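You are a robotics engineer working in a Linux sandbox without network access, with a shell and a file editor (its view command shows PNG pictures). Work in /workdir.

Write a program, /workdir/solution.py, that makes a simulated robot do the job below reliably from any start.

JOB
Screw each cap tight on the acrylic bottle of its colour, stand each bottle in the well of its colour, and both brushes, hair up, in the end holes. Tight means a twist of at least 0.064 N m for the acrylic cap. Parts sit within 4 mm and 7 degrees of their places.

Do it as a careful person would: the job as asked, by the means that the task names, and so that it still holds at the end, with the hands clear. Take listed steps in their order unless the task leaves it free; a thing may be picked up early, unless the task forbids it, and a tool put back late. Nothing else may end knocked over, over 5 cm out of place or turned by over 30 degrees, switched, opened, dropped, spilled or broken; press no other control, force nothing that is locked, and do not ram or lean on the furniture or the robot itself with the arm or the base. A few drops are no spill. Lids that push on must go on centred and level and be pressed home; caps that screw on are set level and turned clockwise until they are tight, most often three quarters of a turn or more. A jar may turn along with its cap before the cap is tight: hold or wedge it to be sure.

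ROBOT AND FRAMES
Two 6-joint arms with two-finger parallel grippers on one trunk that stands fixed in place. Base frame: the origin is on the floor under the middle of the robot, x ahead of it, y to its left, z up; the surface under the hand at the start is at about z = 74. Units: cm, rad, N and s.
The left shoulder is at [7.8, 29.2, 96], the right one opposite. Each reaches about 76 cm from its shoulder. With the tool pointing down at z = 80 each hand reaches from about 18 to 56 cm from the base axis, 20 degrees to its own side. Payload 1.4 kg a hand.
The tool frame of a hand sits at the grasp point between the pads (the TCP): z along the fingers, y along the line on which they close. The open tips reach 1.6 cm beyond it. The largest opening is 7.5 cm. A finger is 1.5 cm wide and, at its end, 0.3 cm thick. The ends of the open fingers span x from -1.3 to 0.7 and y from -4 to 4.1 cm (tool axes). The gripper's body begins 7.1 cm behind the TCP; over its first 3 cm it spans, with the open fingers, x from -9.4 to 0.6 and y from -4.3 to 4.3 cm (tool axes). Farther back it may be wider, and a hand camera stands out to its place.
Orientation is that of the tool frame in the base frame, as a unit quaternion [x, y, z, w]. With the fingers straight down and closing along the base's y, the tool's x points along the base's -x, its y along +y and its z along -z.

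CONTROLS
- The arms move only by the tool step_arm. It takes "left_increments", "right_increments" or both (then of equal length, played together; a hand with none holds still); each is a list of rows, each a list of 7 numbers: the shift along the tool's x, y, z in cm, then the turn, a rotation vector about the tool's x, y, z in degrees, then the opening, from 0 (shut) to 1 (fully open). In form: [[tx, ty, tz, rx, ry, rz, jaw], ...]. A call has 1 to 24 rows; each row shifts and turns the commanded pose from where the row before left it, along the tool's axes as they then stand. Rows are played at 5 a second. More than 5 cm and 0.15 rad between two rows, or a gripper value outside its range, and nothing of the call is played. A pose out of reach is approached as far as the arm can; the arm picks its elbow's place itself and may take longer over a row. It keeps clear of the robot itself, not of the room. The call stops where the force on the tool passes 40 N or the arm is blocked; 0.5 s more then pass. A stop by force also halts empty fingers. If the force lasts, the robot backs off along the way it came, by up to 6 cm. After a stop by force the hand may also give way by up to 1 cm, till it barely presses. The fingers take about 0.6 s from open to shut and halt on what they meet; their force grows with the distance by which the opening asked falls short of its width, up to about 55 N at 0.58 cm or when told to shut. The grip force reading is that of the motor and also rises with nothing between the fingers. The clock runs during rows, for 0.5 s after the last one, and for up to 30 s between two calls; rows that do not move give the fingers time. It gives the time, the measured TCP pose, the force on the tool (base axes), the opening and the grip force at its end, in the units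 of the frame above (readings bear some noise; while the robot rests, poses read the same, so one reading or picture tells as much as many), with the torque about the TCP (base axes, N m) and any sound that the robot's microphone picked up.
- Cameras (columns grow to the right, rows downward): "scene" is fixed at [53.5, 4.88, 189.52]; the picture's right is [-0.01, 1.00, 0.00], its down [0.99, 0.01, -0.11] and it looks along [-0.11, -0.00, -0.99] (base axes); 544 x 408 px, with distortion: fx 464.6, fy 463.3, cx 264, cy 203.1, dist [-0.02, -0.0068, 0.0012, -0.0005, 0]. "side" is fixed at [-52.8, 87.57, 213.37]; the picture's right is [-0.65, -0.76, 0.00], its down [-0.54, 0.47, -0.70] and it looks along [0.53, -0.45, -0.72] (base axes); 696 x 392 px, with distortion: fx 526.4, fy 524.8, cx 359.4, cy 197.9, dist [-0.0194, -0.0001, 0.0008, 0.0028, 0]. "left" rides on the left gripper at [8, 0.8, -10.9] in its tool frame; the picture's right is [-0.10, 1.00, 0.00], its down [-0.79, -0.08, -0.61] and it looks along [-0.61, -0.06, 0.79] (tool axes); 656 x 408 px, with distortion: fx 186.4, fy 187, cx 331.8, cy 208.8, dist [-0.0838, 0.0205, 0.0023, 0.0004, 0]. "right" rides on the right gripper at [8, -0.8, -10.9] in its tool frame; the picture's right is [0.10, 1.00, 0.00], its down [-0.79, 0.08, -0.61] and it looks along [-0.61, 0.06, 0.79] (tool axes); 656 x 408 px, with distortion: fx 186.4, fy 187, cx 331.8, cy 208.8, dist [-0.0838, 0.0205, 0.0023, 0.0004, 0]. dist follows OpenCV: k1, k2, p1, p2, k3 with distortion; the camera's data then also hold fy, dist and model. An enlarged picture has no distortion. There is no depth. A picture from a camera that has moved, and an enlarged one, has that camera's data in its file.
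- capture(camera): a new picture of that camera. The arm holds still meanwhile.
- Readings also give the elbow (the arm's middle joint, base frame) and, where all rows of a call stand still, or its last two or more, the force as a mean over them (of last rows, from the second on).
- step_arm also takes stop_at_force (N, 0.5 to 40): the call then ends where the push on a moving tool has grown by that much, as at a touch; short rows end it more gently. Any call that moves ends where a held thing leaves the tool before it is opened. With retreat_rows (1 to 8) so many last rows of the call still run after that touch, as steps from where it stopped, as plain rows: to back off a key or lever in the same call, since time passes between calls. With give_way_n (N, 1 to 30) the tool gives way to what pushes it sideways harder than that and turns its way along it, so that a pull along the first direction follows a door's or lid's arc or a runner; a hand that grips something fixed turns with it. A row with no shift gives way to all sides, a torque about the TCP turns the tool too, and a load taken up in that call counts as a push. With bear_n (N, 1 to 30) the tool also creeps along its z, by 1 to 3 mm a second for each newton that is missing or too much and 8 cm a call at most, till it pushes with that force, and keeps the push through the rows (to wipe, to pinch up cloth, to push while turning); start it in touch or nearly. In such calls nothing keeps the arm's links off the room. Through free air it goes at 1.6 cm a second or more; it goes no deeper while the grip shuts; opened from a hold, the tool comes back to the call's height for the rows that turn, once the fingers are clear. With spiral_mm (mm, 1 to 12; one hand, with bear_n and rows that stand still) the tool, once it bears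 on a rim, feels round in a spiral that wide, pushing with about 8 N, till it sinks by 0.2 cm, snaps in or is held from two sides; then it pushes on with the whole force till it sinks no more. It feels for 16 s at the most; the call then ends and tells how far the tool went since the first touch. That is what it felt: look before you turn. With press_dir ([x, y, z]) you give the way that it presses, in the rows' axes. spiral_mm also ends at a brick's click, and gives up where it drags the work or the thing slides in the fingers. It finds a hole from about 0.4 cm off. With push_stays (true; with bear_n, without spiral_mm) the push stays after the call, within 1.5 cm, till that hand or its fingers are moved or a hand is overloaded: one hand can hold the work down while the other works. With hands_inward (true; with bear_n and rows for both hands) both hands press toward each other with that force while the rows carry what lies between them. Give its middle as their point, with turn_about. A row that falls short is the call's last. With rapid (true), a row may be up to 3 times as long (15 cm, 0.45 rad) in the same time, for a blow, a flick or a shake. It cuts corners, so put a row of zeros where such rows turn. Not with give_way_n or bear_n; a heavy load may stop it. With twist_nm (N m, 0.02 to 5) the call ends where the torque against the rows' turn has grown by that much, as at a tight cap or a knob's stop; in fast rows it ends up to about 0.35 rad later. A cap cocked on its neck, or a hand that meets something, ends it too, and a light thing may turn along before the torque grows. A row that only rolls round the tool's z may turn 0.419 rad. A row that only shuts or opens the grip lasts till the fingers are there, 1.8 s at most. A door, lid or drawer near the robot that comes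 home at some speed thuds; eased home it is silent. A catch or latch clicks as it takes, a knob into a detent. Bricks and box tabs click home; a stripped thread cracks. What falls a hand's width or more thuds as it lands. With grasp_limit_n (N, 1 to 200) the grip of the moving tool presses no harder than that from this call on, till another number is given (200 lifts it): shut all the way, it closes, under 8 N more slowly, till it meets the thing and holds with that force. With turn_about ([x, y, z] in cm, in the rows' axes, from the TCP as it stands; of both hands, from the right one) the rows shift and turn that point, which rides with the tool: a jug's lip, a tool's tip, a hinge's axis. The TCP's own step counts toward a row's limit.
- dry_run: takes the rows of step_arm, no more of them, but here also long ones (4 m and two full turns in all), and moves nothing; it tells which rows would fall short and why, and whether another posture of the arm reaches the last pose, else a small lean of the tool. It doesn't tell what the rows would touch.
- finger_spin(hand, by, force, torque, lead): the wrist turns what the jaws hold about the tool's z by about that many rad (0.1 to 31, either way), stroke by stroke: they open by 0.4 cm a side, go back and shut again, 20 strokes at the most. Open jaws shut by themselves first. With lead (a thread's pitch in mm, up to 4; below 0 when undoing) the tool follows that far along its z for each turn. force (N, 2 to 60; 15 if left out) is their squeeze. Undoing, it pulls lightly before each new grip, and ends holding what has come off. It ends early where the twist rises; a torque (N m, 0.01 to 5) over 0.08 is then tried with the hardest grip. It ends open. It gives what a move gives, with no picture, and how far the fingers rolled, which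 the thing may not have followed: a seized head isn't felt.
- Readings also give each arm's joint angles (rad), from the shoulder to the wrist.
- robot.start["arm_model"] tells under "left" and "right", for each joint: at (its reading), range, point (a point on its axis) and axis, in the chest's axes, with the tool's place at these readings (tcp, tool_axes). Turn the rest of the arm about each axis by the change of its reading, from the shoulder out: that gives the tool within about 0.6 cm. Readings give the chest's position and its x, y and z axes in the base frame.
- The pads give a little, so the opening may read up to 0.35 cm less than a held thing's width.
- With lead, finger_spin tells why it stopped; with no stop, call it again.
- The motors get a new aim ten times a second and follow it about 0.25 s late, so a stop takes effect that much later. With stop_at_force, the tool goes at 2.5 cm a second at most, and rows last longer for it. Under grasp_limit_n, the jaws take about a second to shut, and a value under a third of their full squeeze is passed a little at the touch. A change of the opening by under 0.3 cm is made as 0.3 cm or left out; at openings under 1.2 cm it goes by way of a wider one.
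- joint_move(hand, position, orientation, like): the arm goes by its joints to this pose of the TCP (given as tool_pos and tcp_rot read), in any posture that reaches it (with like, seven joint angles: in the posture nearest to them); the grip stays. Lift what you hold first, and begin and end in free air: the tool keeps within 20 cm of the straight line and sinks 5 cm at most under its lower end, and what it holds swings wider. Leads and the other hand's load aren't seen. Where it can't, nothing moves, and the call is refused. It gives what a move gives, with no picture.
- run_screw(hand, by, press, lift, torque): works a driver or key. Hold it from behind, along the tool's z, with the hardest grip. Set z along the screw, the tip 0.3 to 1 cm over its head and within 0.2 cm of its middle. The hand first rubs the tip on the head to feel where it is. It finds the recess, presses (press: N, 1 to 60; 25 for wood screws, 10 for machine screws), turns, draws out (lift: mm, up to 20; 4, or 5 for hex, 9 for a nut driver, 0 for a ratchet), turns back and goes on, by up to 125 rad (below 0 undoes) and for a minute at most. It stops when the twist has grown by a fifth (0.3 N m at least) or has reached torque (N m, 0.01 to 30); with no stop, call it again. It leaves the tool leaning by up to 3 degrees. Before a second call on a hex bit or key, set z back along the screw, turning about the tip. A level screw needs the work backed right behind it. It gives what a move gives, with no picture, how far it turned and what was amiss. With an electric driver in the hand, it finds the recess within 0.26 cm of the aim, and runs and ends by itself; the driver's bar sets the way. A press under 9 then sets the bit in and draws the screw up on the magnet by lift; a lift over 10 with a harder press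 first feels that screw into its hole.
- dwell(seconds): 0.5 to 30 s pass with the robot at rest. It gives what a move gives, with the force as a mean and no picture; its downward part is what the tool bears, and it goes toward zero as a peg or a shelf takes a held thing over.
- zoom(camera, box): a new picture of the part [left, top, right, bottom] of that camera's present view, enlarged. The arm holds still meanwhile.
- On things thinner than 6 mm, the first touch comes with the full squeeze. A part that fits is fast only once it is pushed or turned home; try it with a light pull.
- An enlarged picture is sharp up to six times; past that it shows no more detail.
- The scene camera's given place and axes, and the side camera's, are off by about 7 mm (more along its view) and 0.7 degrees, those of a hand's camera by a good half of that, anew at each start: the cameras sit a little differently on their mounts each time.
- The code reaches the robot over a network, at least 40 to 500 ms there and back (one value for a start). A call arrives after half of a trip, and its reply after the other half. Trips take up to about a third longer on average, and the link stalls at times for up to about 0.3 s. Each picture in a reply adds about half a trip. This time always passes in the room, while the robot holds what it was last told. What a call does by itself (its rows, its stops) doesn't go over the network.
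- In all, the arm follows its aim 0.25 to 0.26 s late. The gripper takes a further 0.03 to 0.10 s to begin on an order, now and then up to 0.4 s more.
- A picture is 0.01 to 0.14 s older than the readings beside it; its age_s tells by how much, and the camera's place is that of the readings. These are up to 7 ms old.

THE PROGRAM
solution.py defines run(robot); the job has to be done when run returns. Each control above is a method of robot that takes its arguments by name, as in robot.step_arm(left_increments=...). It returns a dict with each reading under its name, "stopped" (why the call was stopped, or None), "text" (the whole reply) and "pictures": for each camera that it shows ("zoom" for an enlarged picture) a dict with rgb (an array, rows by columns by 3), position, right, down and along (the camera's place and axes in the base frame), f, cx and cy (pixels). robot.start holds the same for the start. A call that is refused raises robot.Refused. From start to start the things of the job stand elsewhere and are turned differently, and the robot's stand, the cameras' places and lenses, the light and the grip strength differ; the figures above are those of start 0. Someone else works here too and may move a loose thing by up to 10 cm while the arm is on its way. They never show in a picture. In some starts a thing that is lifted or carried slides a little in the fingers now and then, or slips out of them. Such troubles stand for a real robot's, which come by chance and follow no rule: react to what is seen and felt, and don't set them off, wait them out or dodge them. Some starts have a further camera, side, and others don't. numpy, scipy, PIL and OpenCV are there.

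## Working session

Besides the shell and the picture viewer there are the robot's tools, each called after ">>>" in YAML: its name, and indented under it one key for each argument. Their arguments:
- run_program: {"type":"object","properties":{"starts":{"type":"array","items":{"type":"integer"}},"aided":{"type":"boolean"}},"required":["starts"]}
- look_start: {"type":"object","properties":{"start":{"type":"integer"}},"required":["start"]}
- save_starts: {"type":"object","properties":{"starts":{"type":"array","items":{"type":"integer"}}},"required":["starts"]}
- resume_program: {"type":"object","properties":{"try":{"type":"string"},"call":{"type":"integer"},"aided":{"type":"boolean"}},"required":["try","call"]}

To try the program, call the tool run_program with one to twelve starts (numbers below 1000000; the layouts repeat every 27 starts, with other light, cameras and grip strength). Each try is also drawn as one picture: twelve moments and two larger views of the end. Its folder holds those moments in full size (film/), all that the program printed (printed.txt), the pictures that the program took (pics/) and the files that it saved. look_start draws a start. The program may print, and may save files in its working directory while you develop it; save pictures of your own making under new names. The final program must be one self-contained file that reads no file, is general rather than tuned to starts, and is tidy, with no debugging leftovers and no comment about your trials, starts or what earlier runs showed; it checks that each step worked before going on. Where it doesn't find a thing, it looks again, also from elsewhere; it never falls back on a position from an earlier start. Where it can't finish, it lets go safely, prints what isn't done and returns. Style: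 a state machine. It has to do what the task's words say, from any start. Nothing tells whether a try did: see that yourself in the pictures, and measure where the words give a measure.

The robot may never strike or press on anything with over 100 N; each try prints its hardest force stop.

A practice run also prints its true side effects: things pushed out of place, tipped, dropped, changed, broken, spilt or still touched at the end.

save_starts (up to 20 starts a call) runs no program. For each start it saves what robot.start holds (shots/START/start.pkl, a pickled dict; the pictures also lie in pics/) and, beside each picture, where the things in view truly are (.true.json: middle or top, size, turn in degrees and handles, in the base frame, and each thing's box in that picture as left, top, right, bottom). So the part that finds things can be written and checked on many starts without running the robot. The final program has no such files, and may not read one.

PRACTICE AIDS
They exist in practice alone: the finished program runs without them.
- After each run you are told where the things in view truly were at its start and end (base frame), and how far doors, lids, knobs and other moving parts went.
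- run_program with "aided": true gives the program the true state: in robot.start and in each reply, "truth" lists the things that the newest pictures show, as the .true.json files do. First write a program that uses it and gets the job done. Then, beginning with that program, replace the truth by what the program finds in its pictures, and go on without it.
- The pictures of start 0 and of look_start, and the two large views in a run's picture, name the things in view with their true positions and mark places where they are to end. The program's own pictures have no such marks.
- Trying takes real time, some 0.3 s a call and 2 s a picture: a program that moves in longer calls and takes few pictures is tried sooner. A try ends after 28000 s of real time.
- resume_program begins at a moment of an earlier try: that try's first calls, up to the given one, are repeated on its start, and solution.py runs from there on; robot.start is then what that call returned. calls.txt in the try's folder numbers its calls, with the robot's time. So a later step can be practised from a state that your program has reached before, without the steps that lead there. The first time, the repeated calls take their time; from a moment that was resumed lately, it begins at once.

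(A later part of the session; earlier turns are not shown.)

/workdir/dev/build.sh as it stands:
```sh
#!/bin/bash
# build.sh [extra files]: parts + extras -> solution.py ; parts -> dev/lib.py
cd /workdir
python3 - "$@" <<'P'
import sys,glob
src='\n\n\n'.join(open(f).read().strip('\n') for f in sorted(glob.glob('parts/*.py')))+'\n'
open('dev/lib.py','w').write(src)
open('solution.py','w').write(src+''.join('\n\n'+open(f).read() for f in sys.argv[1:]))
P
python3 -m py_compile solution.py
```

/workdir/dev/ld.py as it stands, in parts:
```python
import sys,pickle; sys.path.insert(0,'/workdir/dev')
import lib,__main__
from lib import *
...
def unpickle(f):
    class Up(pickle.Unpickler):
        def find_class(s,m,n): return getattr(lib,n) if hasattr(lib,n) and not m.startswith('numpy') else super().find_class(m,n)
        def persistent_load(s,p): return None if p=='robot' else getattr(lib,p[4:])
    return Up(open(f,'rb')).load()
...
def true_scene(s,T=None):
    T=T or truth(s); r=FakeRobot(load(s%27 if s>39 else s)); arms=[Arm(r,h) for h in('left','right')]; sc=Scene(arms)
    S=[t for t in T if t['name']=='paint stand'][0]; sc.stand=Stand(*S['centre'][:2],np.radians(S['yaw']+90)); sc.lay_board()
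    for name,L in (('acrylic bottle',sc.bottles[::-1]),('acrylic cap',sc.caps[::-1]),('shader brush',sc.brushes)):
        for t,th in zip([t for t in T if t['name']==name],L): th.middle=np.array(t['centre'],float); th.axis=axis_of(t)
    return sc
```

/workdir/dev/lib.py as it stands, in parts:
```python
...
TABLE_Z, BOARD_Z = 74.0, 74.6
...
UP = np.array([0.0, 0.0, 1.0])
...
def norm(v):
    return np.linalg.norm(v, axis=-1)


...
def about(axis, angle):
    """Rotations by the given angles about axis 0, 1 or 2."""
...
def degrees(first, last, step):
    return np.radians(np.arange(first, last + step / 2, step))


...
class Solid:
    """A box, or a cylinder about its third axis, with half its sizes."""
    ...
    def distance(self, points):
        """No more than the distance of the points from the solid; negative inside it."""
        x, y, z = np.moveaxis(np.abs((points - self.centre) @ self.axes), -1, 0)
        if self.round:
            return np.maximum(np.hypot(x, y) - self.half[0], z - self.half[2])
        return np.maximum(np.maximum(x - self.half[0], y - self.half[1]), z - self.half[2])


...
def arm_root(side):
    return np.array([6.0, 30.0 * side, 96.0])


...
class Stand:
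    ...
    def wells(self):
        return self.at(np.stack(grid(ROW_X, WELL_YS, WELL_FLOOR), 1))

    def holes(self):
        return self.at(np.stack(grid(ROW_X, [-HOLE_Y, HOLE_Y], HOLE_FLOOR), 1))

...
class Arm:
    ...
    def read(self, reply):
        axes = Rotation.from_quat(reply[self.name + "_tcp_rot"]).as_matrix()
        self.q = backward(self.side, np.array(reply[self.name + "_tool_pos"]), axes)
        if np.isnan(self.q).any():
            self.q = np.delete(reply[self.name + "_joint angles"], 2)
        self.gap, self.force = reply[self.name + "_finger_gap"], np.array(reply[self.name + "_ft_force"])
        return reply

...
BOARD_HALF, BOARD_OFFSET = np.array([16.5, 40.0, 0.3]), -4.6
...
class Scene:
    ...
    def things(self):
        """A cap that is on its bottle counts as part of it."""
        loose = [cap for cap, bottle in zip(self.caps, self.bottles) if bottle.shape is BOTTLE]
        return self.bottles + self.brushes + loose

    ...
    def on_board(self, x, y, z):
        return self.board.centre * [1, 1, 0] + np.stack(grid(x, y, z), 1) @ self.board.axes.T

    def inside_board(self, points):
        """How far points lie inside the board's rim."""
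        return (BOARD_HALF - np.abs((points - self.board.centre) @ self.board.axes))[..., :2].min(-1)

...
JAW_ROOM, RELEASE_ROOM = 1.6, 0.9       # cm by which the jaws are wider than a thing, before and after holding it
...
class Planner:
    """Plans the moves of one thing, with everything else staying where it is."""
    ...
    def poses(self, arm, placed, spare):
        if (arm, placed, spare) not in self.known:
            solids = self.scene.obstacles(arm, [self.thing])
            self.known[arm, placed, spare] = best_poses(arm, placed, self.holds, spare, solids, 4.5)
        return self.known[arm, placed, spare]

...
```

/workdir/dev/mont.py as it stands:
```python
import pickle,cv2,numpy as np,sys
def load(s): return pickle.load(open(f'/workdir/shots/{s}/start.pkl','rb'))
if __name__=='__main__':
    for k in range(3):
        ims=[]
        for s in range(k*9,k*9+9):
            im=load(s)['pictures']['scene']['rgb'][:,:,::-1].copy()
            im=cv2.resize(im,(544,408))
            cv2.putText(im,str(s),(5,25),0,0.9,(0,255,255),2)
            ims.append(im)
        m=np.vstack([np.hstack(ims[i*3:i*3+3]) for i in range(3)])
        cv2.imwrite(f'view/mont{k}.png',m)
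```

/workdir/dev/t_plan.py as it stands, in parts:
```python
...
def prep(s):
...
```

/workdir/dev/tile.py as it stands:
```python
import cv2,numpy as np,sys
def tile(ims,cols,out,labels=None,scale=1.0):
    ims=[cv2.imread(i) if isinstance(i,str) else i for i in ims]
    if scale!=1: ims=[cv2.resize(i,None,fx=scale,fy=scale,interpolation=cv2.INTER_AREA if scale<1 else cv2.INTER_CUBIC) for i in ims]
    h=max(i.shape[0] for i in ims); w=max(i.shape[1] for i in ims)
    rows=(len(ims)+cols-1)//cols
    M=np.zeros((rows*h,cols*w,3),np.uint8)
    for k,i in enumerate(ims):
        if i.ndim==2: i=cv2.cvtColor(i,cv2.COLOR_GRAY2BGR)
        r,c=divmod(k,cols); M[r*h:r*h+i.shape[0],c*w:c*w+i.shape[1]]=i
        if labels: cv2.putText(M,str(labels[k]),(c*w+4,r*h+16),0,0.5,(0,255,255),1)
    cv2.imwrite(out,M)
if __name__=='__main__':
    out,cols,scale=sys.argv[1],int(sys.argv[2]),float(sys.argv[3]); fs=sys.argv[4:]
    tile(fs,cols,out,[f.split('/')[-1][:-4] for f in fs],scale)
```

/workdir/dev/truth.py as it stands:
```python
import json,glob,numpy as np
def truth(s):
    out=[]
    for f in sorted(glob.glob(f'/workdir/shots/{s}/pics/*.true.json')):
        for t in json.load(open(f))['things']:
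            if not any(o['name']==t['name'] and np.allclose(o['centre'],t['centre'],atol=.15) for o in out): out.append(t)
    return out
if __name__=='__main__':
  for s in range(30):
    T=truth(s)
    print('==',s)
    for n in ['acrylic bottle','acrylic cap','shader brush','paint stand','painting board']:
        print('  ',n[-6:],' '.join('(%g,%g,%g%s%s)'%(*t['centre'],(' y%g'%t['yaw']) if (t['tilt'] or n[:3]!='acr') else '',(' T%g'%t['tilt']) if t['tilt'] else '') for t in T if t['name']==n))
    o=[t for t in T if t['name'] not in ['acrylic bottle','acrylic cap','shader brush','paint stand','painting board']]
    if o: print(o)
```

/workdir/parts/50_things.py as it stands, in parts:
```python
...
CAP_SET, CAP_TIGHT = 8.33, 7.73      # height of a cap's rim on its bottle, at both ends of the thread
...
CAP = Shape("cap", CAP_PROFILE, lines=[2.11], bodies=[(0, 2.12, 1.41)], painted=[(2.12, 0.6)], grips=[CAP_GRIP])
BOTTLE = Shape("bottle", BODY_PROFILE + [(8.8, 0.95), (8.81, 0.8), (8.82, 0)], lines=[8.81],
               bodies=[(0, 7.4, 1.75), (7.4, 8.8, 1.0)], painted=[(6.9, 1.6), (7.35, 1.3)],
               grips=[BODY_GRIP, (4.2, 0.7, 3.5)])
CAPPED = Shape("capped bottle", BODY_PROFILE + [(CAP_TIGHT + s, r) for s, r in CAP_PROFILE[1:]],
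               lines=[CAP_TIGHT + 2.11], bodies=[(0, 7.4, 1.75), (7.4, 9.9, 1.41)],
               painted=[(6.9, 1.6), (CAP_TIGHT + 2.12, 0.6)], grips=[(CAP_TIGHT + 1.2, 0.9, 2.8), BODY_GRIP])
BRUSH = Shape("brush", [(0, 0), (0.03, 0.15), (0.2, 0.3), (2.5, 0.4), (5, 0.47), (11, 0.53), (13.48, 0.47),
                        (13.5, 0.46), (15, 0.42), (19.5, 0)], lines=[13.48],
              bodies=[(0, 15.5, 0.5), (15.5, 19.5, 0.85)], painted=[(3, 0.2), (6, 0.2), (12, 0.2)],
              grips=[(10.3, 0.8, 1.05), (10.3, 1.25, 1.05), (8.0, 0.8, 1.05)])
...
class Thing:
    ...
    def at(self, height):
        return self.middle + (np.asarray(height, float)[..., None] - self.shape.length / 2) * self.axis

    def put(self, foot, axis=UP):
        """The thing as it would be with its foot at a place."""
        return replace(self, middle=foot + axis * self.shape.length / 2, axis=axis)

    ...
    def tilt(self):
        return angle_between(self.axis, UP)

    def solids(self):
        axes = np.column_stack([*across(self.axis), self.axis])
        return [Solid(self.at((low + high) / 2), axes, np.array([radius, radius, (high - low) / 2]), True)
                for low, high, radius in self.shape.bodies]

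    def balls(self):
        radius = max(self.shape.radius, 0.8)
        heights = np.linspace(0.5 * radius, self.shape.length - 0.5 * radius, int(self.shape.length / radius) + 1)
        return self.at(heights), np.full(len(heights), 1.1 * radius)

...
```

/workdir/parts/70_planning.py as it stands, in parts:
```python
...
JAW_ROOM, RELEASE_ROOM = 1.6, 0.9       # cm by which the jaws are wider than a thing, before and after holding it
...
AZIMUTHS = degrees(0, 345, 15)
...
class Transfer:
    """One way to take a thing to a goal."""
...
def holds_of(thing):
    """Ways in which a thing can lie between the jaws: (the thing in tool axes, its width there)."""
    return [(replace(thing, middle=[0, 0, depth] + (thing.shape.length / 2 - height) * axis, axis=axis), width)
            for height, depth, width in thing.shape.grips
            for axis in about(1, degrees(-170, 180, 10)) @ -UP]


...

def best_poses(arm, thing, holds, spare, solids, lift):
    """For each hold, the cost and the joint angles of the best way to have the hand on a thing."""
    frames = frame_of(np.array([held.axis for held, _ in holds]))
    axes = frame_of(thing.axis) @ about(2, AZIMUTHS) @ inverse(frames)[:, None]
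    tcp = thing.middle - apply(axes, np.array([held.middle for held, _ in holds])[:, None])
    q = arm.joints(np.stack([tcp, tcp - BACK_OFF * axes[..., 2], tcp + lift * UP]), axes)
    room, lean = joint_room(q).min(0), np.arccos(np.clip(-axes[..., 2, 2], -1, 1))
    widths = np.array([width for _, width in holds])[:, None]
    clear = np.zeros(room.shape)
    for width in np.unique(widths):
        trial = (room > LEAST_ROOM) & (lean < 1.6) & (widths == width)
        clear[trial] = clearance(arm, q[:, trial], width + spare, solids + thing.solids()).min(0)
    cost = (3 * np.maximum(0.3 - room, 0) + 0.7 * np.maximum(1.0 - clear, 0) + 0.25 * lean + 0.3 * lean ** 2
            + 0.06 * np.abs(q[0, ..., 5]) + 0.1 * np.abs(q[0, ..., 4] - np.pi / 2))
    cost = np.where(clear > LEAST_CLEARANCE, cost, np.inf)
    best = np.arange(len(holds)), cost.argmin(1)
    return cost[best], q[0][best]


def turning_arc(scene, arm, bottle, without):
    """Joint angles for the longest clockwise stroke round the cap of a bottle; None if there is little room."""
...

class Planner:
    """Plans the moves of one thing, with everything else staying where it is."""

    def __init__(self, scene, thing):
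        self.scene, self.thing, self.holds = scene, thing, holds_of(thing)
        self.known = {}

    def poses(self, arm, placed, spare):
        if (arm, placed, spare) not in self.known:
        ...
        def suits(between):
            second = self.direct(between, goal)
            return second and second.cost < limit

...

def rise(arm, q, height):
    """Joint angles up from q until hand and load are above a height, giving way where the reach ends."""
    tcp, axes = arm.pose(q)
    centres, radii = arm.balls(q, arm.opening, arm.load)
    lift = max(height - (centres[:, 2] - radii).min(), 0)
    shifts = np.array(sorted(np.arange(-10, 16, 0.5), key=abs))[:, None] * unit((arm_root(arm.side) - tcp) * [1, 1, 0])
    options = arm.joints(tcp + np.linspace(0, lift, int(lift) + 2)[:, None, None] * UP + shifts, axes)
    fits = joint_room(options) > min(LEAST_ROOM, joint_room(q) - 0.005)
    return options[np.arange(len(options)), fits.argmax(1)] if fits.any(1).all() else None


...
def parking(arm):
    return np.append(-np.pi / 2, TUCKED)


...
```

```bash
cd /workdir; awk '/== start 6 /,/== start 7 /' /tmp/plan.txt; awk '/== start 16 /,/== start 17 /' /tmp/plan.txt; cat > dev/t_dbg.py <<'E'
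import sys; sys.path.insert(0,'/workdir/dev')
from t_plan import *
for s,kind,p in ((6,'caps',3),(4,'caps',3),(4,'caps',4),(26,'caps',3),(16,'bottles',4)):
    sc=prep(s); th=getattr(sc,kind)[p]; pl=Planner(sc,th)
    print(s,th.middle,th.axis, 'others near', [(t.shape.name,t.middle) for t in sc.things() if t is not th and norm(t.middle-th.middle)<13])
    for a in sc.arms:
        c,q=pl.poses(a,th,JAW_ROOM); print('  ',a.name,[(round(np.degrees(np.arctan2(h.axis[0],-h.axis[2]))),round(x,2)) for (h,_),x in zip(pl.holds,c) if np.isfinite(x)])
E
python3 dev/t_dbg.py
```

```text
== start 6 [37.6  8.  74.6] 0.0
    bottle 0 [48.9 15.6 79. ] l cost 0.62 lean 0 heldaxis [ 0.  0. -1.] -> [30.   0.  74.6]
    cap0 r cost 0.77 lean 0 heldaxis [ 0.  0. -1.] -> [30.    0.   82.93]
    cap1 r cost 1.36 lean 20 heldaxis [ 0.34  0.   -0.94] -> [ 24.  -12.   74.6]
    cap1 l cost 0.72 lean 0 heldaxis [ 0.  0. -1.] -> [32.6  34.3  82.92]
    cap2 l cost 1.08 lean 20 heldaxis [-0.34  0.   -0.94] -> [ 31.5  -12.6   82.92]
    bottle 3 [31.7 55.2 75.7] l cost 1.31 lean 30 heldaxis [-0.87  0.    0.5 ] -> [ 40.   -11.59  76.35]
    bottle 3 [ 40.   -16.    76.35] r cost 1.70 lean 30 heldaxis [-0.87  0.   -0.5 ] -> [ 40.  -16.   74.6]
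    cap3 NONE from [17.3 -7.5 75.6] [0. 0. 1.] to [ 40.   -16.    83.99]
    cap4 l cost 0.87 lean 0 heldaxis [ 0.  0. -1.] -> [27.   -5.4  82.92]
    well0 r cost 0.59 lean 0 heldaxis [ 0.  0. -1.] -> [38.  -2.8 75.2]
    well1 l cost 0.63 lean 0 heldaxis [ 0.  0. -1.] -> [38.   2.6 75.2]
    well2 r cost 0.70 lean 10 heldaxis [-0.17  0.   -0.98] -> [38.   8.  75.2]
    well3 r cost 0.81 lean 20 heldaxis [-0.34  0.   -0.94] -> [38.  13.4 75.2]
    well4 l cost 0.60 lean 0 heldaxis [ 0.  0. -1.] -> [38.  18.8 75.2]
    brush r cost 1.92 lean 30 heldaxis [ 0.87  0.   -0.5 ] -> [38.  -7.3 75.2]
    brush l cost 2.18 lean 30 heldaxis [-0.87  0.   -0.5 ] -> [38.  23.3 75.2]
   time 2.8
== start 7 [47.6 -2.  74.6] 0.0
== start 16 [52.6 -7.  74.6] 0.0
    bottle 0 [ 62.9 -10.5  79. ] r cost 1.21 lean 40 heldaxis [-0.64  0.   -0.77] -> [ 47.  -35.   74.6]
    cap0 r cost 0.92 lean 10 heldaxis [-0.17  0.   -0.98] -> [ 47.   -35.    82.93]
    cap1 r cost 1.02 lean 11 heldaxis [ 0.17  0.   -0.98] -> [39.   9.  74.6]
    cap1 l cost 0.71 lean 0 heldaxis [ 0.  0. -1.] -> [40.9  17.6  82.92]
    bottle 2 [ 59.  -34.2  79. ] r cost 0.81 lean 20 heldaxis [-0.34  0.   -0.94] -> [39.   9.  74.6]
    cap2 l cost 0.96 lean 19 heldaxis [ 0.  0. -1.] -> [39.    9.   82.93]
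    bottle 3 [62.5  3.1 79. ] l cost 1.36 lean 40 heldaxis [-0.64  0.   -0.77] -> [ 39.  -25.   74.6]
    cap3 r cost 0.79 lean 0 heldaxis [ 0.  0. -1.] -> [ 39.   -25.    82.93]
    bottle 4 NONE [ 51.1 -53.3  75.8] [ 0.02 -1.    0.  ]
    well0 r cost 0.69 lean 0 heldaxis [ 0.  0. -1.] -> [ 53.  -17.8  75.2]
    well1 r cost 1.12 lean 30 heldaxis [-0.5   0.   -0.87] -> [ 53.  -12.4  75.2]
    well2 r cost 0.89 lean 20 heldaxis [-0.34  0.   -0.94] -> [53.  -7.  75.2]
    well3 r cost 1.19 lean 30 heldaxis [-0.5   0.   -0.87] -> [53.  -1.6 75.2]
    well4 r cost 0.96 lean 20 heldaxis [-0.94  0.    0.34] -> [35.88  7.88 76.35]
    well4 l cost 1.59 lean 30 heldaxis [-0.87  0.   -0.5 ] -> [41.  11.  74.6]
    well4 l cost 0.84 lean 20 heldaxis [-0.34  0.   -0.94] -> [53.   3.8 75.2]
    brush r cost 1.85 lean 30 heldaxis [ 0.87  0.   -0.5 ] -> [ 53.  -22.3  75.2]
    brush r cost 2.71 lean 25 heldaxis [-0.94  0.   -0.34] -> [53.   8.3 75.2]
   time 4.4
== start 17 [47.6 -2.  74.6] 0.0
6 [17.3 -7.5 75.6] [0. 0. 1.] others near [('bottle', array([27. , -5.4, 79. ]))]
   left []
   right []
4 [ 20.5 -18.6  75.4] [-0.28  0.    0.96] others near [('bottle', array([ 27. , -11.7,  79. ])), ('bottle', array([ 26.4, -21.4,  79. ]))]
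   left []
   right []
4 [55.  26.3 75.5] [0.42 0.   0.91] others near [('bottle', array([51.4, 36.2, 79. ])), ('bottle', array([51.9, 17.5, 79. ]))]
   left [(-60, np.float64(0.85)), (-70, np.float64(0.96))]
   right []
26 [ 19.2 -15.3  75.6] [0. 0. 1.] others near [('cap', array([ 25.2, -24.6,  75.6]))]
   left [(20, np.float64(0.65)), (10, np.float64(0.53)), (0, np.float64(0.37)), (-40, np.float64(1.41))]
   right [(30, np.float64(0.71)), (20, np.float64(0.54)), (10, np.float64(0.43)), (0, np.float64(0.34))]
16 [ 51.1 -53.3  75.8] [ 0.02 -1.    0.  ] others near []
   left []
   right [(120, np.float64(0.96)), (110, np.float64(0.94)), (100, np.float64(0.94)), (-90, np.float64(0.74)), (-100, np.float64(0.29)), (-110, np.float64(0.42)), (-120, np.float64(0.54)), (-130, np.float64(0.66)), (120, np.float64(0.86)), (110, np.float64(0.84)), (100, np.float64(0.86)), (90, np.float64(0.93)), (-90, np.float64(0.74)), (-100, np.float64(0.3)), (-110, np.float64(0.42)), (-120, np.float64(0.54)), (-130, np.float64(0.66))]
```

```bash
cd /workdir; python3 - <<'E'
import sys; sys.path.insert(0,'dev')
from ld import *
for s in range(0,40,2):
    st=load(s); p=st['pictures']['scene']; print(s,np.array(p['position']),np.array(p['along']),p['rgb'].shape,round(p['f']),list(st['pictures']), st['pictures']['left']['rgb'].shape, round(st['pictures']['left']['f']))
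C=unpickle('dev/close0.pkl')
tile([v.rgb[:,:,::-1].copy() for t,v in C[::2][:16]],4,'view/a.png',scale=.55)
E
```

```text
0 [ 53.5    4.88 189.52] [-0.11 -0.   -0.99] (408, 544, 3) 465 ['scene', 'right', 'left', 'side'] (408, 656, 3) 186
2 [ 13.89 -20.98 174.98] [ 0.23  0.24 -0.94] (408, 544, 3) 443 ['scene', 'right', 'left', 'side'] (408, 656, 3) 186
4 [ 11.31   2.66 179.29] [ 0.16  0.16 -0.97] (408, 544, 3) 311 ['scene', 'right', 'left', 'side'] (408, 656, 3) 186
6 [-11.88  45.06 207.36] [ 0.32 -0.25 -0.91] (408, 544, 3) 554 ['scene', 'right', 'left', 'side'] (408, 656, 3) 186
8 [  2.25  33.48 212.14] [ 0.3  -0.19 -0.93] (408, 544, 3) 554 ['scene', 'right', 'left', 'side'] (408, 656, 3) 186
10 [ 68.2    6.87 180.93] [-0.3  -0.05 -0.95] (408, 544, 3) 523 ['scene', 'right', 'left', 'side'] (408, 656, 3) 186
12 [ 17.02   4.49 218.27] [ 0.23 -0.03 -0.97] (408, 544, 3) 554 ['scene', 'right', 'left', 'side'] (408, 656, 3) 186
14 [  9.93  15.14 223.06] [ 0.16 -0.14 -0.98] (408, 544, 3) 484 ['scene', 'right', 'left', 'side'] (408, 656, 3) 186
16 [ 16.9   12.32 188.5 ] [ 0.23 -0.13 -0.97] (408, 544, 3) 426 ['scene', 'right', 'left', 'side'] (408, 656, 3) 186
18 [ 73.43 -14.06 178.55] [-0.34  0.02 -0.94] (408, 544, 3) 487 ['scene', 'right', 'left', 'side'] (408, 656, 3) 186
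20 [ 17.87 -24.8  180.25] [ 0.19  0.25 -0.95] (408, 544, 3) 438 ['scene', 'right', 'left', 'side'] (408, 656, 3) 186
22 [ 24.36  -1.27 222.76] [ 0.06  0.04 -1.  ] (408, 544, 3) 554 ['scene', 'right', 'left', 'side'] (408, 656, 3) 186
24 [ -0.94  -8.62 179.74] [ 0.31  0.02 -0.95] (408, 544, 3) 489 ['scene', 'right', 'left', 'side'] (408, 656, 3) 186
26 [ 51.08 -20.55 178.71] [-0.15  0.22 -0.96] (408, 544, 3) 417 ['scene', 'right', 'left', 'side'] (408, 656, 3) 186
28 [  5.77 -22.93 212.06] [ 0.2   0.14 -0.97] (408, 544, 3) 548 ['scene', 'right', 'left', 'side'] (408, 656, 3) 186
30 [ 64.77  10.18 182.48] [-0.24 -0.01 -0.97] (408, 544, 3) 409 ['scene', 'right', 'left', 'side'] (408, 656, 3) 186
32 [ 67.18   4.26 177.46] [-0.3  -0.06 -0.95] (408, 544, 3) 476 ['scene', 'right', 'left', 'side'] (408, 656, 3) 186
34 [ 12.93  -5.38 179.36] [ 0.23 -0.03 -0.97] (408, 544, 3) 452 ['scene', 'right', 'left', 'side'] (408, 656, 3) 186
36 [  7.04  24.04 176.72] [ 0.29 -0.17 -0.94] (408, 544, 3) 434 ['scene', 'right', 'left', 'side'] (408, 656, 3) 186
38 [ 28.11  19.29 187.49] [ 0.15 -0.08 -0.98] (408, 544, 3) 353 ['scene', 'right', 'left', 'side'] (408, 656, 3) 186
```

View /workdir/view/a.png

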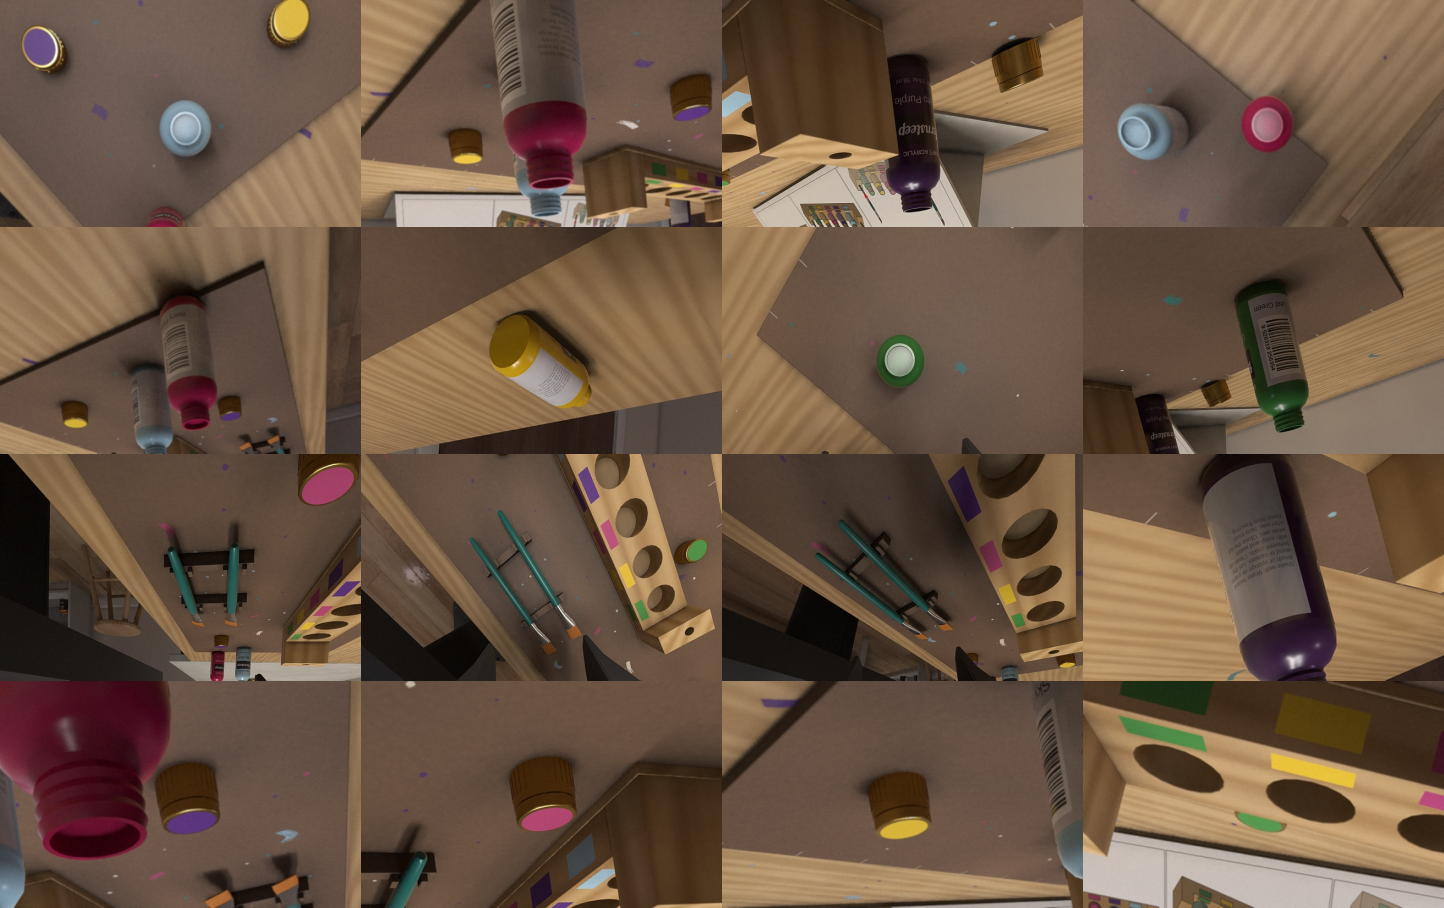

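```bash
cd /workdir; python3 - <<'E'
s=open('parts/70_planning.py').read()
a=s.index('class Planner:'); b=s.index('def rise(')
new='''def free_places(scene, thing, toward, count):
    """Free places on the board with their costs, the handiest for a thing on its way toward a point first."""
    feet = scene.on_board(np.arange(-13, 14, 2.0), np.arange(-36, 37, 2.0), BOARD_Z)
    solids = [solid for solid in scene.solids([thing]) if solid.half.max() < 30]
    room = np.min([solid.distance(feet + height * UP) for solid in solids for height in (0.5, 1.6)], axis=0)
    reach = [norm((feet - arm_root(side))[:, :2]) for side in (np.sign(thing.middle[1]), np.sign(toward[1]))]
    cost = (0.25 * np.maximum(7 - room, 0) + 0.15 * np.maximum(7 - scene.inside_board(feet), 0)
            + 0.1 * np.maximum(27 - feet[:, 0], 0) + 0.005 * (norm(feet - toward) + norm(feet - thing.middle)))
    order = np.argsort(cost + sum(0.05 * np.maximum(np.abs(r - 35) - 8, 0) for r in reach))
    chosen = []
    for i in order[room[order] > 3.4]:
        if len(chosen) < count and all(norm(feet[i] - other) > 5 for other, _ in chosen):
            chosen.append((feet[i], cost[i]))
    return chosen


def stopovers(scene, thing, toward):
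    """Poses in which a thing can be set down, with their costs: first none, then standing ones, then lying ones."""
    yield []
    if thing.shape is not BRUSH:
        yield [(thing.put(foot), cost) for foot, cost in free_places(scene, thing, toward, 22)]
    solids = [solid for solid in scene.solids([thing]) if solid.half.max() < 30]
    lying = [(replace(thing, middle=foot + thing.shape.radius * UP, axis=axis), cost + 1)
             for foot, cost in free_places(scene, thing, toward, 7) for axis in about(2, AZIMUTHS[::3]) @ [1.0, 0, 0]]
    yield [(pose, cost) for pose, cost in lying if min(s.distance(pose.balls()[0]).min() for s in solids) > 2.5]


def next_transfer(scene, thing, toward, goal=None, suits=None):
    """The first step of the cheapest way to take a thing to a goal, or else to any free place that suits."""
    holds = holds_of(thing)
    obstacles = [scene.obstacles(arm, [thing]) for arm in scene.arms]

    def ways(pose, spare):
        options = [best_poses(arm, pose, holds, spare, solids) for arm, solids in zip(scene.arms, obstacles)]
        return [np.concatenate(part) for part in zip(*options)]

    first, picks = ways(replace(thing, axis=UP) if thing.is_askew() else thing, JAW_ROOM)
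    poses, costs, fees, ends, best = [], [], [], [], None
    if goal is not None:
        poses, costs, fees, ends = [goal], [1.3 * ways(goal, RELEASE_ROOM)[0]], [0.0], [0.0]
    for more in stopovers(scene, thing, toward) if np.isfinite(first).any() else []:
        for pose, fee in more:
            poses, costs, fees = poses + [pose], costs + [ways(pose, JAW_ROOM)[0]], fees + [fee]
            ends.append(0.0 if goal is None and pose.tilt() < 0.1 and suits(pose) else np.inf)
        if not poses:
            continue
        table, left = np.array(costs), np.array(ends)
        for _ in range(2):
            left = np.minimum(left, (1 + (table[:, None] + table).min(2) ** 2 + fees + left).min(1))
        total = 1 + (first + table) ** 2 + (fees + left)[:, None]
        place, way = np.unravel_index(total.argmin(), total.shape)
        if np.isfinite(total[place, way]):
            arm, hold = divmod(way, len(holds))
            best = Transfer(scene.arms[arm], thing, poses[place], *holds[hold], picks[way], total[place, way])
            if best.cost < (12 if more or thing.shape is BRUSH else 2.8):
                break
    return best


'''
s=s[:a]+new+s[b:]
s=s.replace("def best_poses(arm, thing, holds, spare, solids, lift):","def best_poses(arm, thing, holds, spare, solids):").replace("tcp + lift * UP]), axes)","tcp + 4.5 * UP]), axes)")
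open('parts/70_planning.py','w').write(s)
s=open('parts/50_things.py').read()
s=s.replace('''    def solids(self):
        axes = np.column_stack''','''    def is_askew(self):
        """Whether it is a cap that leans on an edge, and would drop onto its rim on a level place."""
        return self.shape is CAP and 0.1 < self.tilt() < 0.6

    def solids(self):
        axes = np.column_stack''')
open('parts/50_things.py','w').write(s)
E
cat > dev/t_plan.py <<'E'
import sys,time; sys.path.insert(0,'/workdir/dev')
from ld import *
def prep(s):
    sc=true_scene(s)
    for c in sc.caps:
        if c.tilt()>0.05:
            l=(c.middle-sc.board.centre)@sc.board.axes
            out=sc.board.axes@([np.sign(l[0]),0,0] if BOARD_HALF[0]-abs(l[0])<BOARD_HALF[1]-abs(l[1]) else [0,np.sign(l[1]),0])
            t=c.tilt(); c.axis=np.cos(t)*UP+np.sin(t)*out
    b=sc.brushes; mid=(b[0].middle+b[1].middle)/2; ax=b[0].axis
    side=np.cross(UP,ax)
    for h in (4.1,12.9):
        sc.rests.append(Solid((mid+(h-9.75)*ax)*[1,1,0]+[0,0,75.1],np.column_stack([side,ax,UP]),np.array([abs((b[0].middle-mid)@side)+1.6,.55,1.1])))
    for a in sc.arms: a.q=parking(a); a.parked=True
    return sc
def desc(t):
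    tcp,ax=t.arm.pose(t.pick)
    return '%s%s %s cost %.2f lean %.0f held %.0f from %s -> %s %s'%(t.thing.shape.name,t.thing.paint,t.arm.name[0],t.cost,np.degrees(np.arccos(-ax[2,2])),np.degrees(np.arctan2(t.held.axis[0],-t.held.axis[2])),t.thing.middle,t.goal.at(0),'LYING' if t.goal.tilt()>1 else '')
def commit(t):
    print('    ',desc(t)); t.thing.middle,t.thing.axis=t.goal.middle,t.goal.axis
def cap_step(sc,p):
    b,c=sc.bottles[p],sc.caps[p]
    def turnable(bb): return bb.tilt()<.1 and any(turning_arc(sc,a,bb,[b,c]) is not None for a in sc.arms)
    if not turnable(b): return next_transfer(sc,b,c.middle,suits=turnable),None
    if c.is_askew(): return next_transfer(sc,c,b.middle,suits=lambda p:True),None
    g=c.put(b.at(CAP_SET)); return next_transfer(sc,c,b.middle,g),g
if __name__=='__main__':
  for s in map(int,sys.argv[1:]):
    t0=time.time(); sc=prep(s); print('== start',s,sc.stand.origin,np.degrees(sc.stand.yaw))
    for it in range(30):
        todo=[p for p in range(5) if sc.bottles[p].shape is BOTTLE]
        if not todo: break
        for p in todo:
            t,g=cap_step(sc,p)
            if t: break
            print('     skip',p)
        else: print('NONE'); break
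        commit(t)
        if t.goal is g: b=sc.bottles[p]; foot=b.at(0); b.shape=CAPPED; b.middle=b.put(foot).middle
    for b,f in list(zip(sc.bottles,sc.stand.wells()))+list(zip(sc.brushes,sc.stand.holes())):
        g=b.put(f)
        for k in range(4):
            t=next_transfer(sc,b,f,g)
            if not t: print('NONE',b.shape.name,b.middle); break
            commit(t)
            if t.goal is g: break
    print('   time %.1f'%(time.time()-t0))
E
dev/build.sh; (python3 dev/t_plan.py $(seq 0 13) > /tmp/plan1.txt & python3 dev/t_plan.py $(seq 14 26) > /tmp/plan2.txt; wait); cat /tmp/plan1.txt /tmp/plan2.txt > /tmp/plan.txt; grep -c cost /tmp/plan.txt; awk '/==/{s=$3} /NONE|skip|LYING/{print s,$0} /time/{t=t" "$2} END{print t}' /tmp/plan.txt;  awk '/== start 4 /,/== start 5 /' /tmp/plan.txt
```

```text
452
1      skip 3
1      skip 3
1      skip 3
1 NONE
4      skip 3
4      skip 4
4 NONE
6      bottle3 l cost 7.07 lean 30 held -120 from [31.7 55.2 75.7] -> [ 28.88 -18.88  76.35] LYING
6      skip 3
6      skip 3
6 NONE
10      skip 2
10      skip 2
10      skip 2
10      skip 2
10 NONE
11 NONE brush [45.8 -1.7 76.3]
16      bottle4 r cost 6.95 lean 15 held -90 from [ 51.1 -53.3  75.8] -> [ 39.   -28.59  76.35] LYING
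21      skip 0
21      skip 0
21      skip 0
21      skip 0
21      skip 0
21      skip 0
21      skip 0
21      skip 0
21 NONE
 8.4 6.6 5.7 10.0 6.3 9.6 10.7 5.9 9.4 8.8 7.9 14.2 9.8 8.2 7.0 9.9 12.9 8.4 7.0 9.3 7.8 7.7 8.3 4.6 10.6 10.0 9.4
== start 4 [42.6  8.  74.6] 0.0
     bottle0 l cost 1.33 lean 0 held 0 from [51.4 36.2 79. ] -> [45.  32.  74.6] 
     cap0 l cost 1.71 lean 0 held 0 from [21.   8.9 75.5] -> [39.  40.  74.6] 
     cap0 l cost 1.64 lean 0 held 0 from [39.   40.   75.66] -> [45.   32.   82.93] 
     cap1 l cost 2.95 lean 20 held -20 from [ 35.5 -13.6  75.6] -> [31.   33.4  82.92] 
     cap2 l cost 2.04 lean 10 held -10 from [30.6 43.2 75.6] -> [ 27.   -11.7   82.92] 
     bottle3 l cost 1.54 lean 20 held -20 from [51.9 17.5 79. ] -> [ 35.  -16.   74.6] 
     skip 3
     skip 4
NONE
     capped bottle0 l cost 1.68 lean 10 held -10 from [45.   32.   79.52] -> [43.  -2.8 75.2] 
     capped bottle1 l cost 1.56 lean 0 held 0 from [31.   33.4  79.52] -> [43.   2.6 75.2] 
     capped bottle2 l cost 1.62 lean 0 held 0 from [ 27.   -11.7   79.52] -> [43.   8.  75.2] 
     bottle3 l cost 2.01 lean 20 held -20 from [ 35.   -16.    79.01] -> [43.  13.4 75.2] 
     bottle4 l cost 2.34 lean 20 held -20 from [ 26.4 -21.4  79. ] -> [43.  18.8 75.2] 
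     brushNone l cost 4.97 lean 20 held -70 from [26.   8.3 76.3] -> [43.  -7.3 75.2] 
     brushNone l cost 6.16 lean 20 held -70 from [30.8  8.3 76.3] -> [43.  23.3 75.2] 
   time 6.3
== start 5 [47.6 -7.  74.6] 0.0
```

```bash
cd /workdir; cat > dev/t_dbg.py <<'E'
import sys; sys.path.insert(0,'/workdir/dev')
from t_plan import *
def show(sc,th,pose,spare):
    holds=holds_of(th)
    for a in sc.arms:
        c,q=best_poses(a,pose,holds,spare,sc.obstacles(a,[th])); L=[(round(np.degrees(np.arctan2(h.axis[0],-h.axis[2]))),round(float(x),2)) for (h,_),x in zip(holds,c) if np.isfinite(x)]
        if L: print('  ',a.name,L)
for s,kind,p in ((1,'caps',3),(10,'bottles',2),(21,'bottles',0),(11,'brushes',1)):
    sc=prep(s); th=getattr(sc,kind)[p]
    print(s,th.middle,th.axis, 'others near', [(t.shape.name,t.middle) for t in sc.things() if t is not th and norm(t.middle-th.middle)<13])
    show(sc,th,replace(th,axis=UP) if th.is_askew() else th,JAW_ROOM)
    if kind=='brushes': print('goal'); show(sc,th,th.put(sc.stand.holes()[1]),RELEASE_ROOM)
    if s==10:
        for f,c in free_places(sc,th,sc.caps[p].middle,22): print(f,round(c,2)); show(sc,th,th.put(f),JAW_ROOM)
E
python3 dev/t_dbg.py | cut -c1-260
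```

```text
1 [60.   1.3 75.5] [0.44 0.   0.9 ] others near []
10 [ 41.  -38.5  75.7] [ 0. -1.  0.] others near []
   right [(120, 0.62), (110, 0.51), (100, 0.4), (90, 0.29), (80, 0.61), (70, 1.07), (-60, 0.58), (-70, 0.47), (-80, 0.36), (-90, 0.25), (-100, 0.38), (-110, 0.51), (-120, 0.63), (-130, 0.84), (110, 0.51), (100, 0.39), (90, 0.28), (80, 0.49), (70, 0.96), (-60, 
[ 40.  -16.   74.6] 0.33
   left [(40, 1.33), (-30, 0.37), (-40, 0.48), (-50, 0.64), (-60, 0.81), (40, 1.36), (-30, 0.37), (-40, 0.51), (-50, 0.68)]
   right [(60, 1.66), (50, 1.18), (40, 0.58), (30, 0.46), (20, 0.35), (10, 0.22), (0, 0.15), (-10, 0.2), (-20, 0.28), (-30, 0.37), (-40, 0.48), (-50, 0.69), (-60, 0.89), (50, 1.19), (40, 0.74), (30, 0.46), (20, 0.35), (10, 0.2), (0, 0.15), (-10, 0.2), (-20, 0.
[32.  -8.  74.6] 0.99
   left [(40, 0.61), (30, 0.49), (20, 0.38), (10, 0.3), (0, 0.2), (-10, 0.2), (-20, 0.27), (-30, 0.36), (-40, 0.47), (-50, 0.6), (-60, 0.74), (40, 1.01), (30, 0.49), (20, 0.38), (10, 0.28), (0, 0.19), (-10, 0.2), (-20, 0.27), (-30, 0.36), (-40, 0.47), (-50, 0.
   right [(60, 1.15), (50, 0.76), (40, 0.57), (30, 0.46), (20, 0.34), (10, 0.23), (0, 0.14), (-10, 0.2), (-20, 0.27), (-30, 0.36), (-40, 0.54), (-50, 0.72), (-60, 0.88), (50, 0.88), (40, 0.59), (30, 0.44), (20, 0.32), (10, 0.26), (0, 0.19), (-10, 0.21), (-20, 
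[ 34.  -22.   74.6] 0.35
   left [(40, 1.06), (30, 1.33), (-30, 0.36), (-40, 0.46), (-50, 0.59), (-60, 0.73), (40, 1.46), (-30, 0.36), (-40, 0.46), (-50, 0.59), (-60, 1.1)]
   right [(60, 1.14), (50, 0.71), (40, 0.56), (30, 0.43), (20, 0.3), (10, 0.19), (0, 0.14), (-10, 0.19), (-20, 0.27), (-30, 0.47), (-40, 0.6), (-50, 0.75), (-60, 1.0), (50, 0.72), (40, 0.56), (30, 0.43), (20, 0.26), (10, 0.19), (0, 0.14), (-10, 0.19), (-20, 0.
[ 46.  -16.   74.6] 0.33
   left [(-40, 0.5), (-50, 0.63), (-60, 0.78), (-40, 0.5), (-50, 0.63)]
   right [(50, 0.96), (40, 0.6), (30, 0.48), (20, 0.36), (10, 0.27), (0, 0.14), (-10, 0.2), (-20, 0.27), (-30, 0.36), (-40, 0.47), (-50, 0.6), (-60, 0.74), (40, 0.62), (30, 0.48), (20, 0.36), (10, 0.27), (0, 0.14), (-10, 0.2), (-20, 0.27), (-30, 0.36), (-40, 0
[40.   0.  74.6] 1.21
   left [(50, 1.54), (40, 0.61), (30, 0.49), (20, 0.37), (10, 0.29), (0, 0.19), (-10, 0.2), (-20, 0.27), (-30, 0.36), (-40, 0.47), (-50, 0.6), (-60, 0.8), (40, 1.53), (30, 0.57), (20, 0.37), (10, 0.29), (0, 0.18), (-10, 0.23), (-20, 0.29), (-30, 0.36), (-40, 0
   right [(50, 1.06), (40, 0.6), (30, 0.48), (20, 0.38), (10, 0.3), (0, 0.19), (-10, 0.2), (-20, 0.27), (-30, 0.36), (-40, 0.5), (-50, 0.67), (-60, 0.85), (40, 0.62), (30, 0.48), (20, 0.38), (10, 0.28), (0, 0.17), (-10, 0.2), (-20, 0.27), (-30, 0.4), (-40, 0.5
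[ 36.  -12.   74.6] 1.03
   left [(50, 1.0), (40, 0.63), (30, 0.51), (20, 0.4), (10, 0.42), (0, 0.59), (-20, 0.32), (-30, 0.41), (-40, 0.55), (-50, 0.65), (-60, 0.8), (40, 0.63), (30, 0.51), (20, 0.4), (10, 0.42), (0, 0.52), (-10, 0.81), (-20, 0.32), (-30, 0.46), (-40, 0.58), (-50, 0.
   right [(60, 1.28), (50, 0.72), (40, 0.59), (30, 0.45), (20, 0.36), (10, 0.22), (0, 0.15), (-10, 0.19), (-20, 0.26), (-30, 0.36), (-40, 0.53), (-50, 0.71), (-60, 0.97), (50, 0.76), (40, 0.59), (30, 0.45), (20, 0.36), (10, 0.29), (0, 0.17), (-10, 0.21), (-20,
[ 38.  -26.   74.6] 0.62
   left [(-40, 0.95), (-50, 0.59), (-60, 0.79), (-40, 0.76), (-50, 0.65), (-60, 1.23)]
   right [(60, 0.88), (50, 0.73), (40, 0.57), (30, 0.44), (20, 0.33), (10, 0.2), (0, 0.15), (-10, 0.2), (-20, 0.28), (-30, 0.43), (-40, 0.58), (-50, 0.73), (-60, 0.92), (50, 0.73), (40, 0.57), (30, 0.44), (20, 0.31), (10, 0.2), (0, 0.15), (-10, 0.2), (-20, 0.2
[ 52.  -16.   74.6] 0.35
   left [(-50, 0.66), (-60, 0.82), (-50, 0.67)]
   right [(40, 0.62), (30, 0.5), (20, 0.39), (10, 0.3), (0, 0.23), (-10, 0.2), (-20, 0.27), (-30, 0.36), (-40, 0.47), (-50, 0.59), (-60, 0.74), (40, 0.79), (30, 0.5), (20, 0.38), (10, 0.29), (0, 0.22), (-10, 0.2), (-20, 0.27), (-30, 0.36), (-40, 0.47), (-50, 0
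[32.  24.  74.6] 1.01
   left [(60, 1.28), (50, 0.88), (40, 0.56), (30, 0.43), (20, 0.32), (10, 0.22), (0, 0.14), (-10, 0.2), (-20, 0.36), (-30, 0.49), (-40, 0.62), (-50, 0.91), (-60, 1.08), (50, 1.22), (40, 0.58), (30, 0.41), (20, 0.34), (10, 0.26), (0, 0.17), (-10, 0.21), (-20, 0
   right [(-30, 0.75), (-40, 0.47), (-50, 0.6), (-60, 0.74), (-30, 0.54), (-40, 0.47), (-50, 0.6), (-60, 0.91)]
[32.  32.  74.6] 0.67
   left [(60, 1.23), (50, 0.76), (40, 0.6), (30, 0.49), (20, 0.31), (10, 0.2), (0, 0.14), (-10, 0.2), (-20, 0.37), (-30, 0.49), (-40, 0.62), (-50, 0.95), (50, 0.95), (40, 0.6), (30, 0.49), (20, 0.39), (10, 0.28), (0, 0.16), (-10, 0.2), (-20, 0.37), (-30, 0.49)
   right [(-50, 0.6), (-60, 0.75), (-50, 0.6), (-60, 0.92)]
[40.  18.  74.6] 1.21
   left [(50, 1.22), (40, 0.58), (30, 0.47), (20, 0.35), (10, 0.2), (0, 0.14), (-10, 0.2), (-20, 0.27), (-30, 0.36), (-40, 0.51), (-50, 0.68), (-60, 1.17), (40, 0.58), (30, 0.45), (20, 0.33), (10, 0.2), (0, 0.15), (-10, 0.21), (-20, 0.27), (-30, 0.36), (-40, 0
   right [(-30, 0.36), (-40, 0.47), (-50, 0.6), (-60, 0.83), (-30, 0.36), (-40, 0.47), (-50, 0.61)]
[38.  34.  74.6] 0.72
   left [(30, 0.73), (20, 0.33), (10, 0.2), (0, 0.15), (-10, 0.2), (-20, 0.28), (-30, 0.43), (-40, 0.58), (-50, 0.92), (30, 0.61), (20, 0.31), (10, 0.2), (0, 0.15), (-10, 0.2), (-20, 0.28), (-30, 0.4), (-40, 0.58)]
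[46.  36.  74.6] 0.47
   left [(50, 0.96), (40, 0.6), (30, 0.47), (20, 0.37), (10, 0.25), (0, 0.15), (-10, 0.2), (-20, 0.27), (-30, 0.37), (-40, 0.48), (-50, 0.6), (-60, 0.88), (40, 0.63), (30, 0.47), (20, 0.37), (10, 0.25), (0, 0.15), (-10, 0.2), (-20, 0.27), (-30, 0.37), (-40, 0.
[ 52.  -22.   74.6] 0.74
   left [(-60, 0.78)]
   right [(60, 1.28), (50, 0.75), (40, 0.61), (30, 0.49), (20, 0.38), (10, 0.3), (0, 0.22), (-10, 0.2), (-20, 0.27), (-30, 0.36), (-40, 0.47), (-50, 0.6), (-60, 0.74), (50, 0.76), (40, 0.61), (30, 0.49), (20, 0.39), (10, 0.29), (0, 0.2), (-10, 0.2), (-20, 0.27
[ 32.  -28.   74.6] 1.4
   left [(-40, 0.47), (-50, 0.6), (-60, 0.75), (-40, 0.47), (-50, 0.6), (-60, 0.91)]
   right [(60, 0.86), (50, 0.69), (40, 0.55), (30, 0.41), (20, 0.27), (10, 0.2), (0, 0.14), (-10, 0.2), (-20, 0.37), (-30, 0.49), (-40, 0.62), (-50, 0.76), (-60, 1.43), (50, 0.69), (40, 0.54), (30, 0.4), (20, 0.27), (10, 0.2), (0, 0.14), (-10, 0.2), (-20, 0.37
[50.  40.  74.6] 0.46
   left [(60, 1.37), (50, 0.76), (40, 0.62), (30, 0.48), (20, 0.38), (10, 0.3), (0, 0.19), (-10, 0.2), (-20, 0.27), (-30, 0.36), (-40, 0.47), (-50, 0.59), (-60, 0.74), (50, 0.99), (40, 0.6), (30, 0.48), (20, 0.38), (10, 0.28), (0, 0.17), (-10, 0.2), (-20, 0.27
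[ 54.  -28.   74.6] 0.82
   right [(60, 0.99), (50, 0.76), (40, 0.62), (30, 0.5), (20, 0.39), (10, 0.3), (0, 0.23), (-10, 0.2), (-20, 0.27), (-30, 0.36), (-40, 0.47), (-50, 0.59), (-60, 0.74), (50, 0.76), (40, 0.62), (30, 0.5), (20, 0.38), (10, 0.29), (0, 0.22), (-10, 0.2), (-20, 0.27
[50.  32.  74.6] 1.04
   left [(50, 0.97), (40, 0.62), (30, 0.48), (20, 0.37), (10, 0.28), (0, 0.16), (-10, 0.2), (-20, 0.27), (-30, 0.36), (-40, 0.47), (-50, 0.59), (-60, 0.74), (40, 0.64), (30, 0.48), (20, 0.37), (10, 0.27), (0, 0.17), (-10, 0.22), (-20, 0.27), (-30, 0.36), (-40,
[56.   0.  74.6] 1.33
   left [(40, 1.23), (30, 1.11), (-30, 0.36), (-40, 0.46), (-50, 0.59), (-60, 0.88), (30, 1.11), (-30, 0.36), (-40, 0.46), (-50, 0.73)]
   right [(40, 1.1), (30, 0.99), (-30, 0.36), (-40, 0.52), (-50, 0.66), (-60, 0.81), (30, 0.99), (-30, 0.38), (-40, 0.52), (-50, 0.66)]
[56.   6.  74.6] 1.33
   left [(40, 1.05), (30, 0.73), (20, 0.71), (-20, 0.68), (-30, 0.36), (-40, 0.47), (-50, 0.6), (-60, 0.96), (30, 0.73), (20, 0.71), (-20, 0.46), (-30, 0.36), (-40, 0.47), (-50, 0.74)]
   right [(-40, 0.47), (-50, 0.64), (-60, 0.87), (-40, 0.51), (-50, 0.77)]
[56.  -6.  74.6] 1.33
   left [(-40, 0.47), (-50, 0.72), (-60, 0.87), (-40, 0.51), (-50, 1.09)]
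   right [(60, 1.44), (50, 0.94), (40, 0.8), (30, 0.73), (20, 0.71), (-20, 0.68), (-30, 0.36), (-40, 0.47), (-50, 0.7), (-60, 0.91), (50, 1.25), (40, 1.12), (30, 1.04), (20, 0.92), (-20, 0.46), (-30, 0.36), (-40, 0.51), (-50, 1.04)]
[56.  12.  74.6] 1.33
   left [(40, 0.72), (30, 0.67), (20, 0.4), (10, 0.57), (0, 0.95), (-20, 0.27), (-30, 0.36), (-40, 0.47), (-50, 0.6), (-60, 1.02), (30, 0.67), (20, 0.66), (10, 0.4), (0, 0.78), (-20, 0.27), (-30, 0.36), (-40, 0.47), (-50, 0.73)]
   right [(-50, 0.6), (-60, 1.07), (-50, 1.1)]
21 [32.5 45.4 75.8] [0.05 1.   0.  ] others near []
   left [(120, 0.73), (110, 0.84), (100, 0.97), (90, 1.46), (-50, 1.37), (-60, 0.48), (-70, 0.38), (-80, 0.27), (-90, 0.19), (-100, 0.29), (-110, 0.41), (-120, 0.53), (-130, 0.65), (120, 0.56), (110, 0.68), (100, 0.83), (90, 1.34), (-50, 1.22), (-60, 0.48), (-
11 [45.8 -1.7 76.3] [-0.02 -1.    0.  ] others near [('brush', array([41. , -1.7, 76.3])), ('cap', array([50.4, -4.1, 75.6]))]
   left [(-90, 0.71), (-100, 0.28), (-110, 0.41), (-120, 0.53), (-130, 0.66), (-140, 1.11), (-90, 0.4), (-100, 0.24), (-110, 0.33), (-120, 0.43), (-130, 0.56), (-140, 0.91), (-80, 0.59), (-90, 0.52), (-100, 0.29), (-110, 0.41), (-120, 0.54), (-130, 0.66), (-14
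   right [(100, 0.59), (90, 0.3), (80, 0.29), (70, 0.41), (60, 0.54), (50, 0.66), (110, 0.92), (100, 0.3), (90, 0.26), (80, 0.24), (70, 0.33), (60, 0.45), (50, 0.68), (100, 0.59), (90, 0.51), (80, 0.28), (70, 0.41), (60, 0.53), (50, 0.88)]
goal
   left [(40, 1.33), (70, 2.16), (-80, 1.53), (60, 1.56), (50, 1.23), (40, 1.1), (30, 1.04), (20, 1.18), (-60, 1.14), (-70, 1.13)]
   right [(-80, 1.57), (-60, 1.15), (-70, 1.19)]
```

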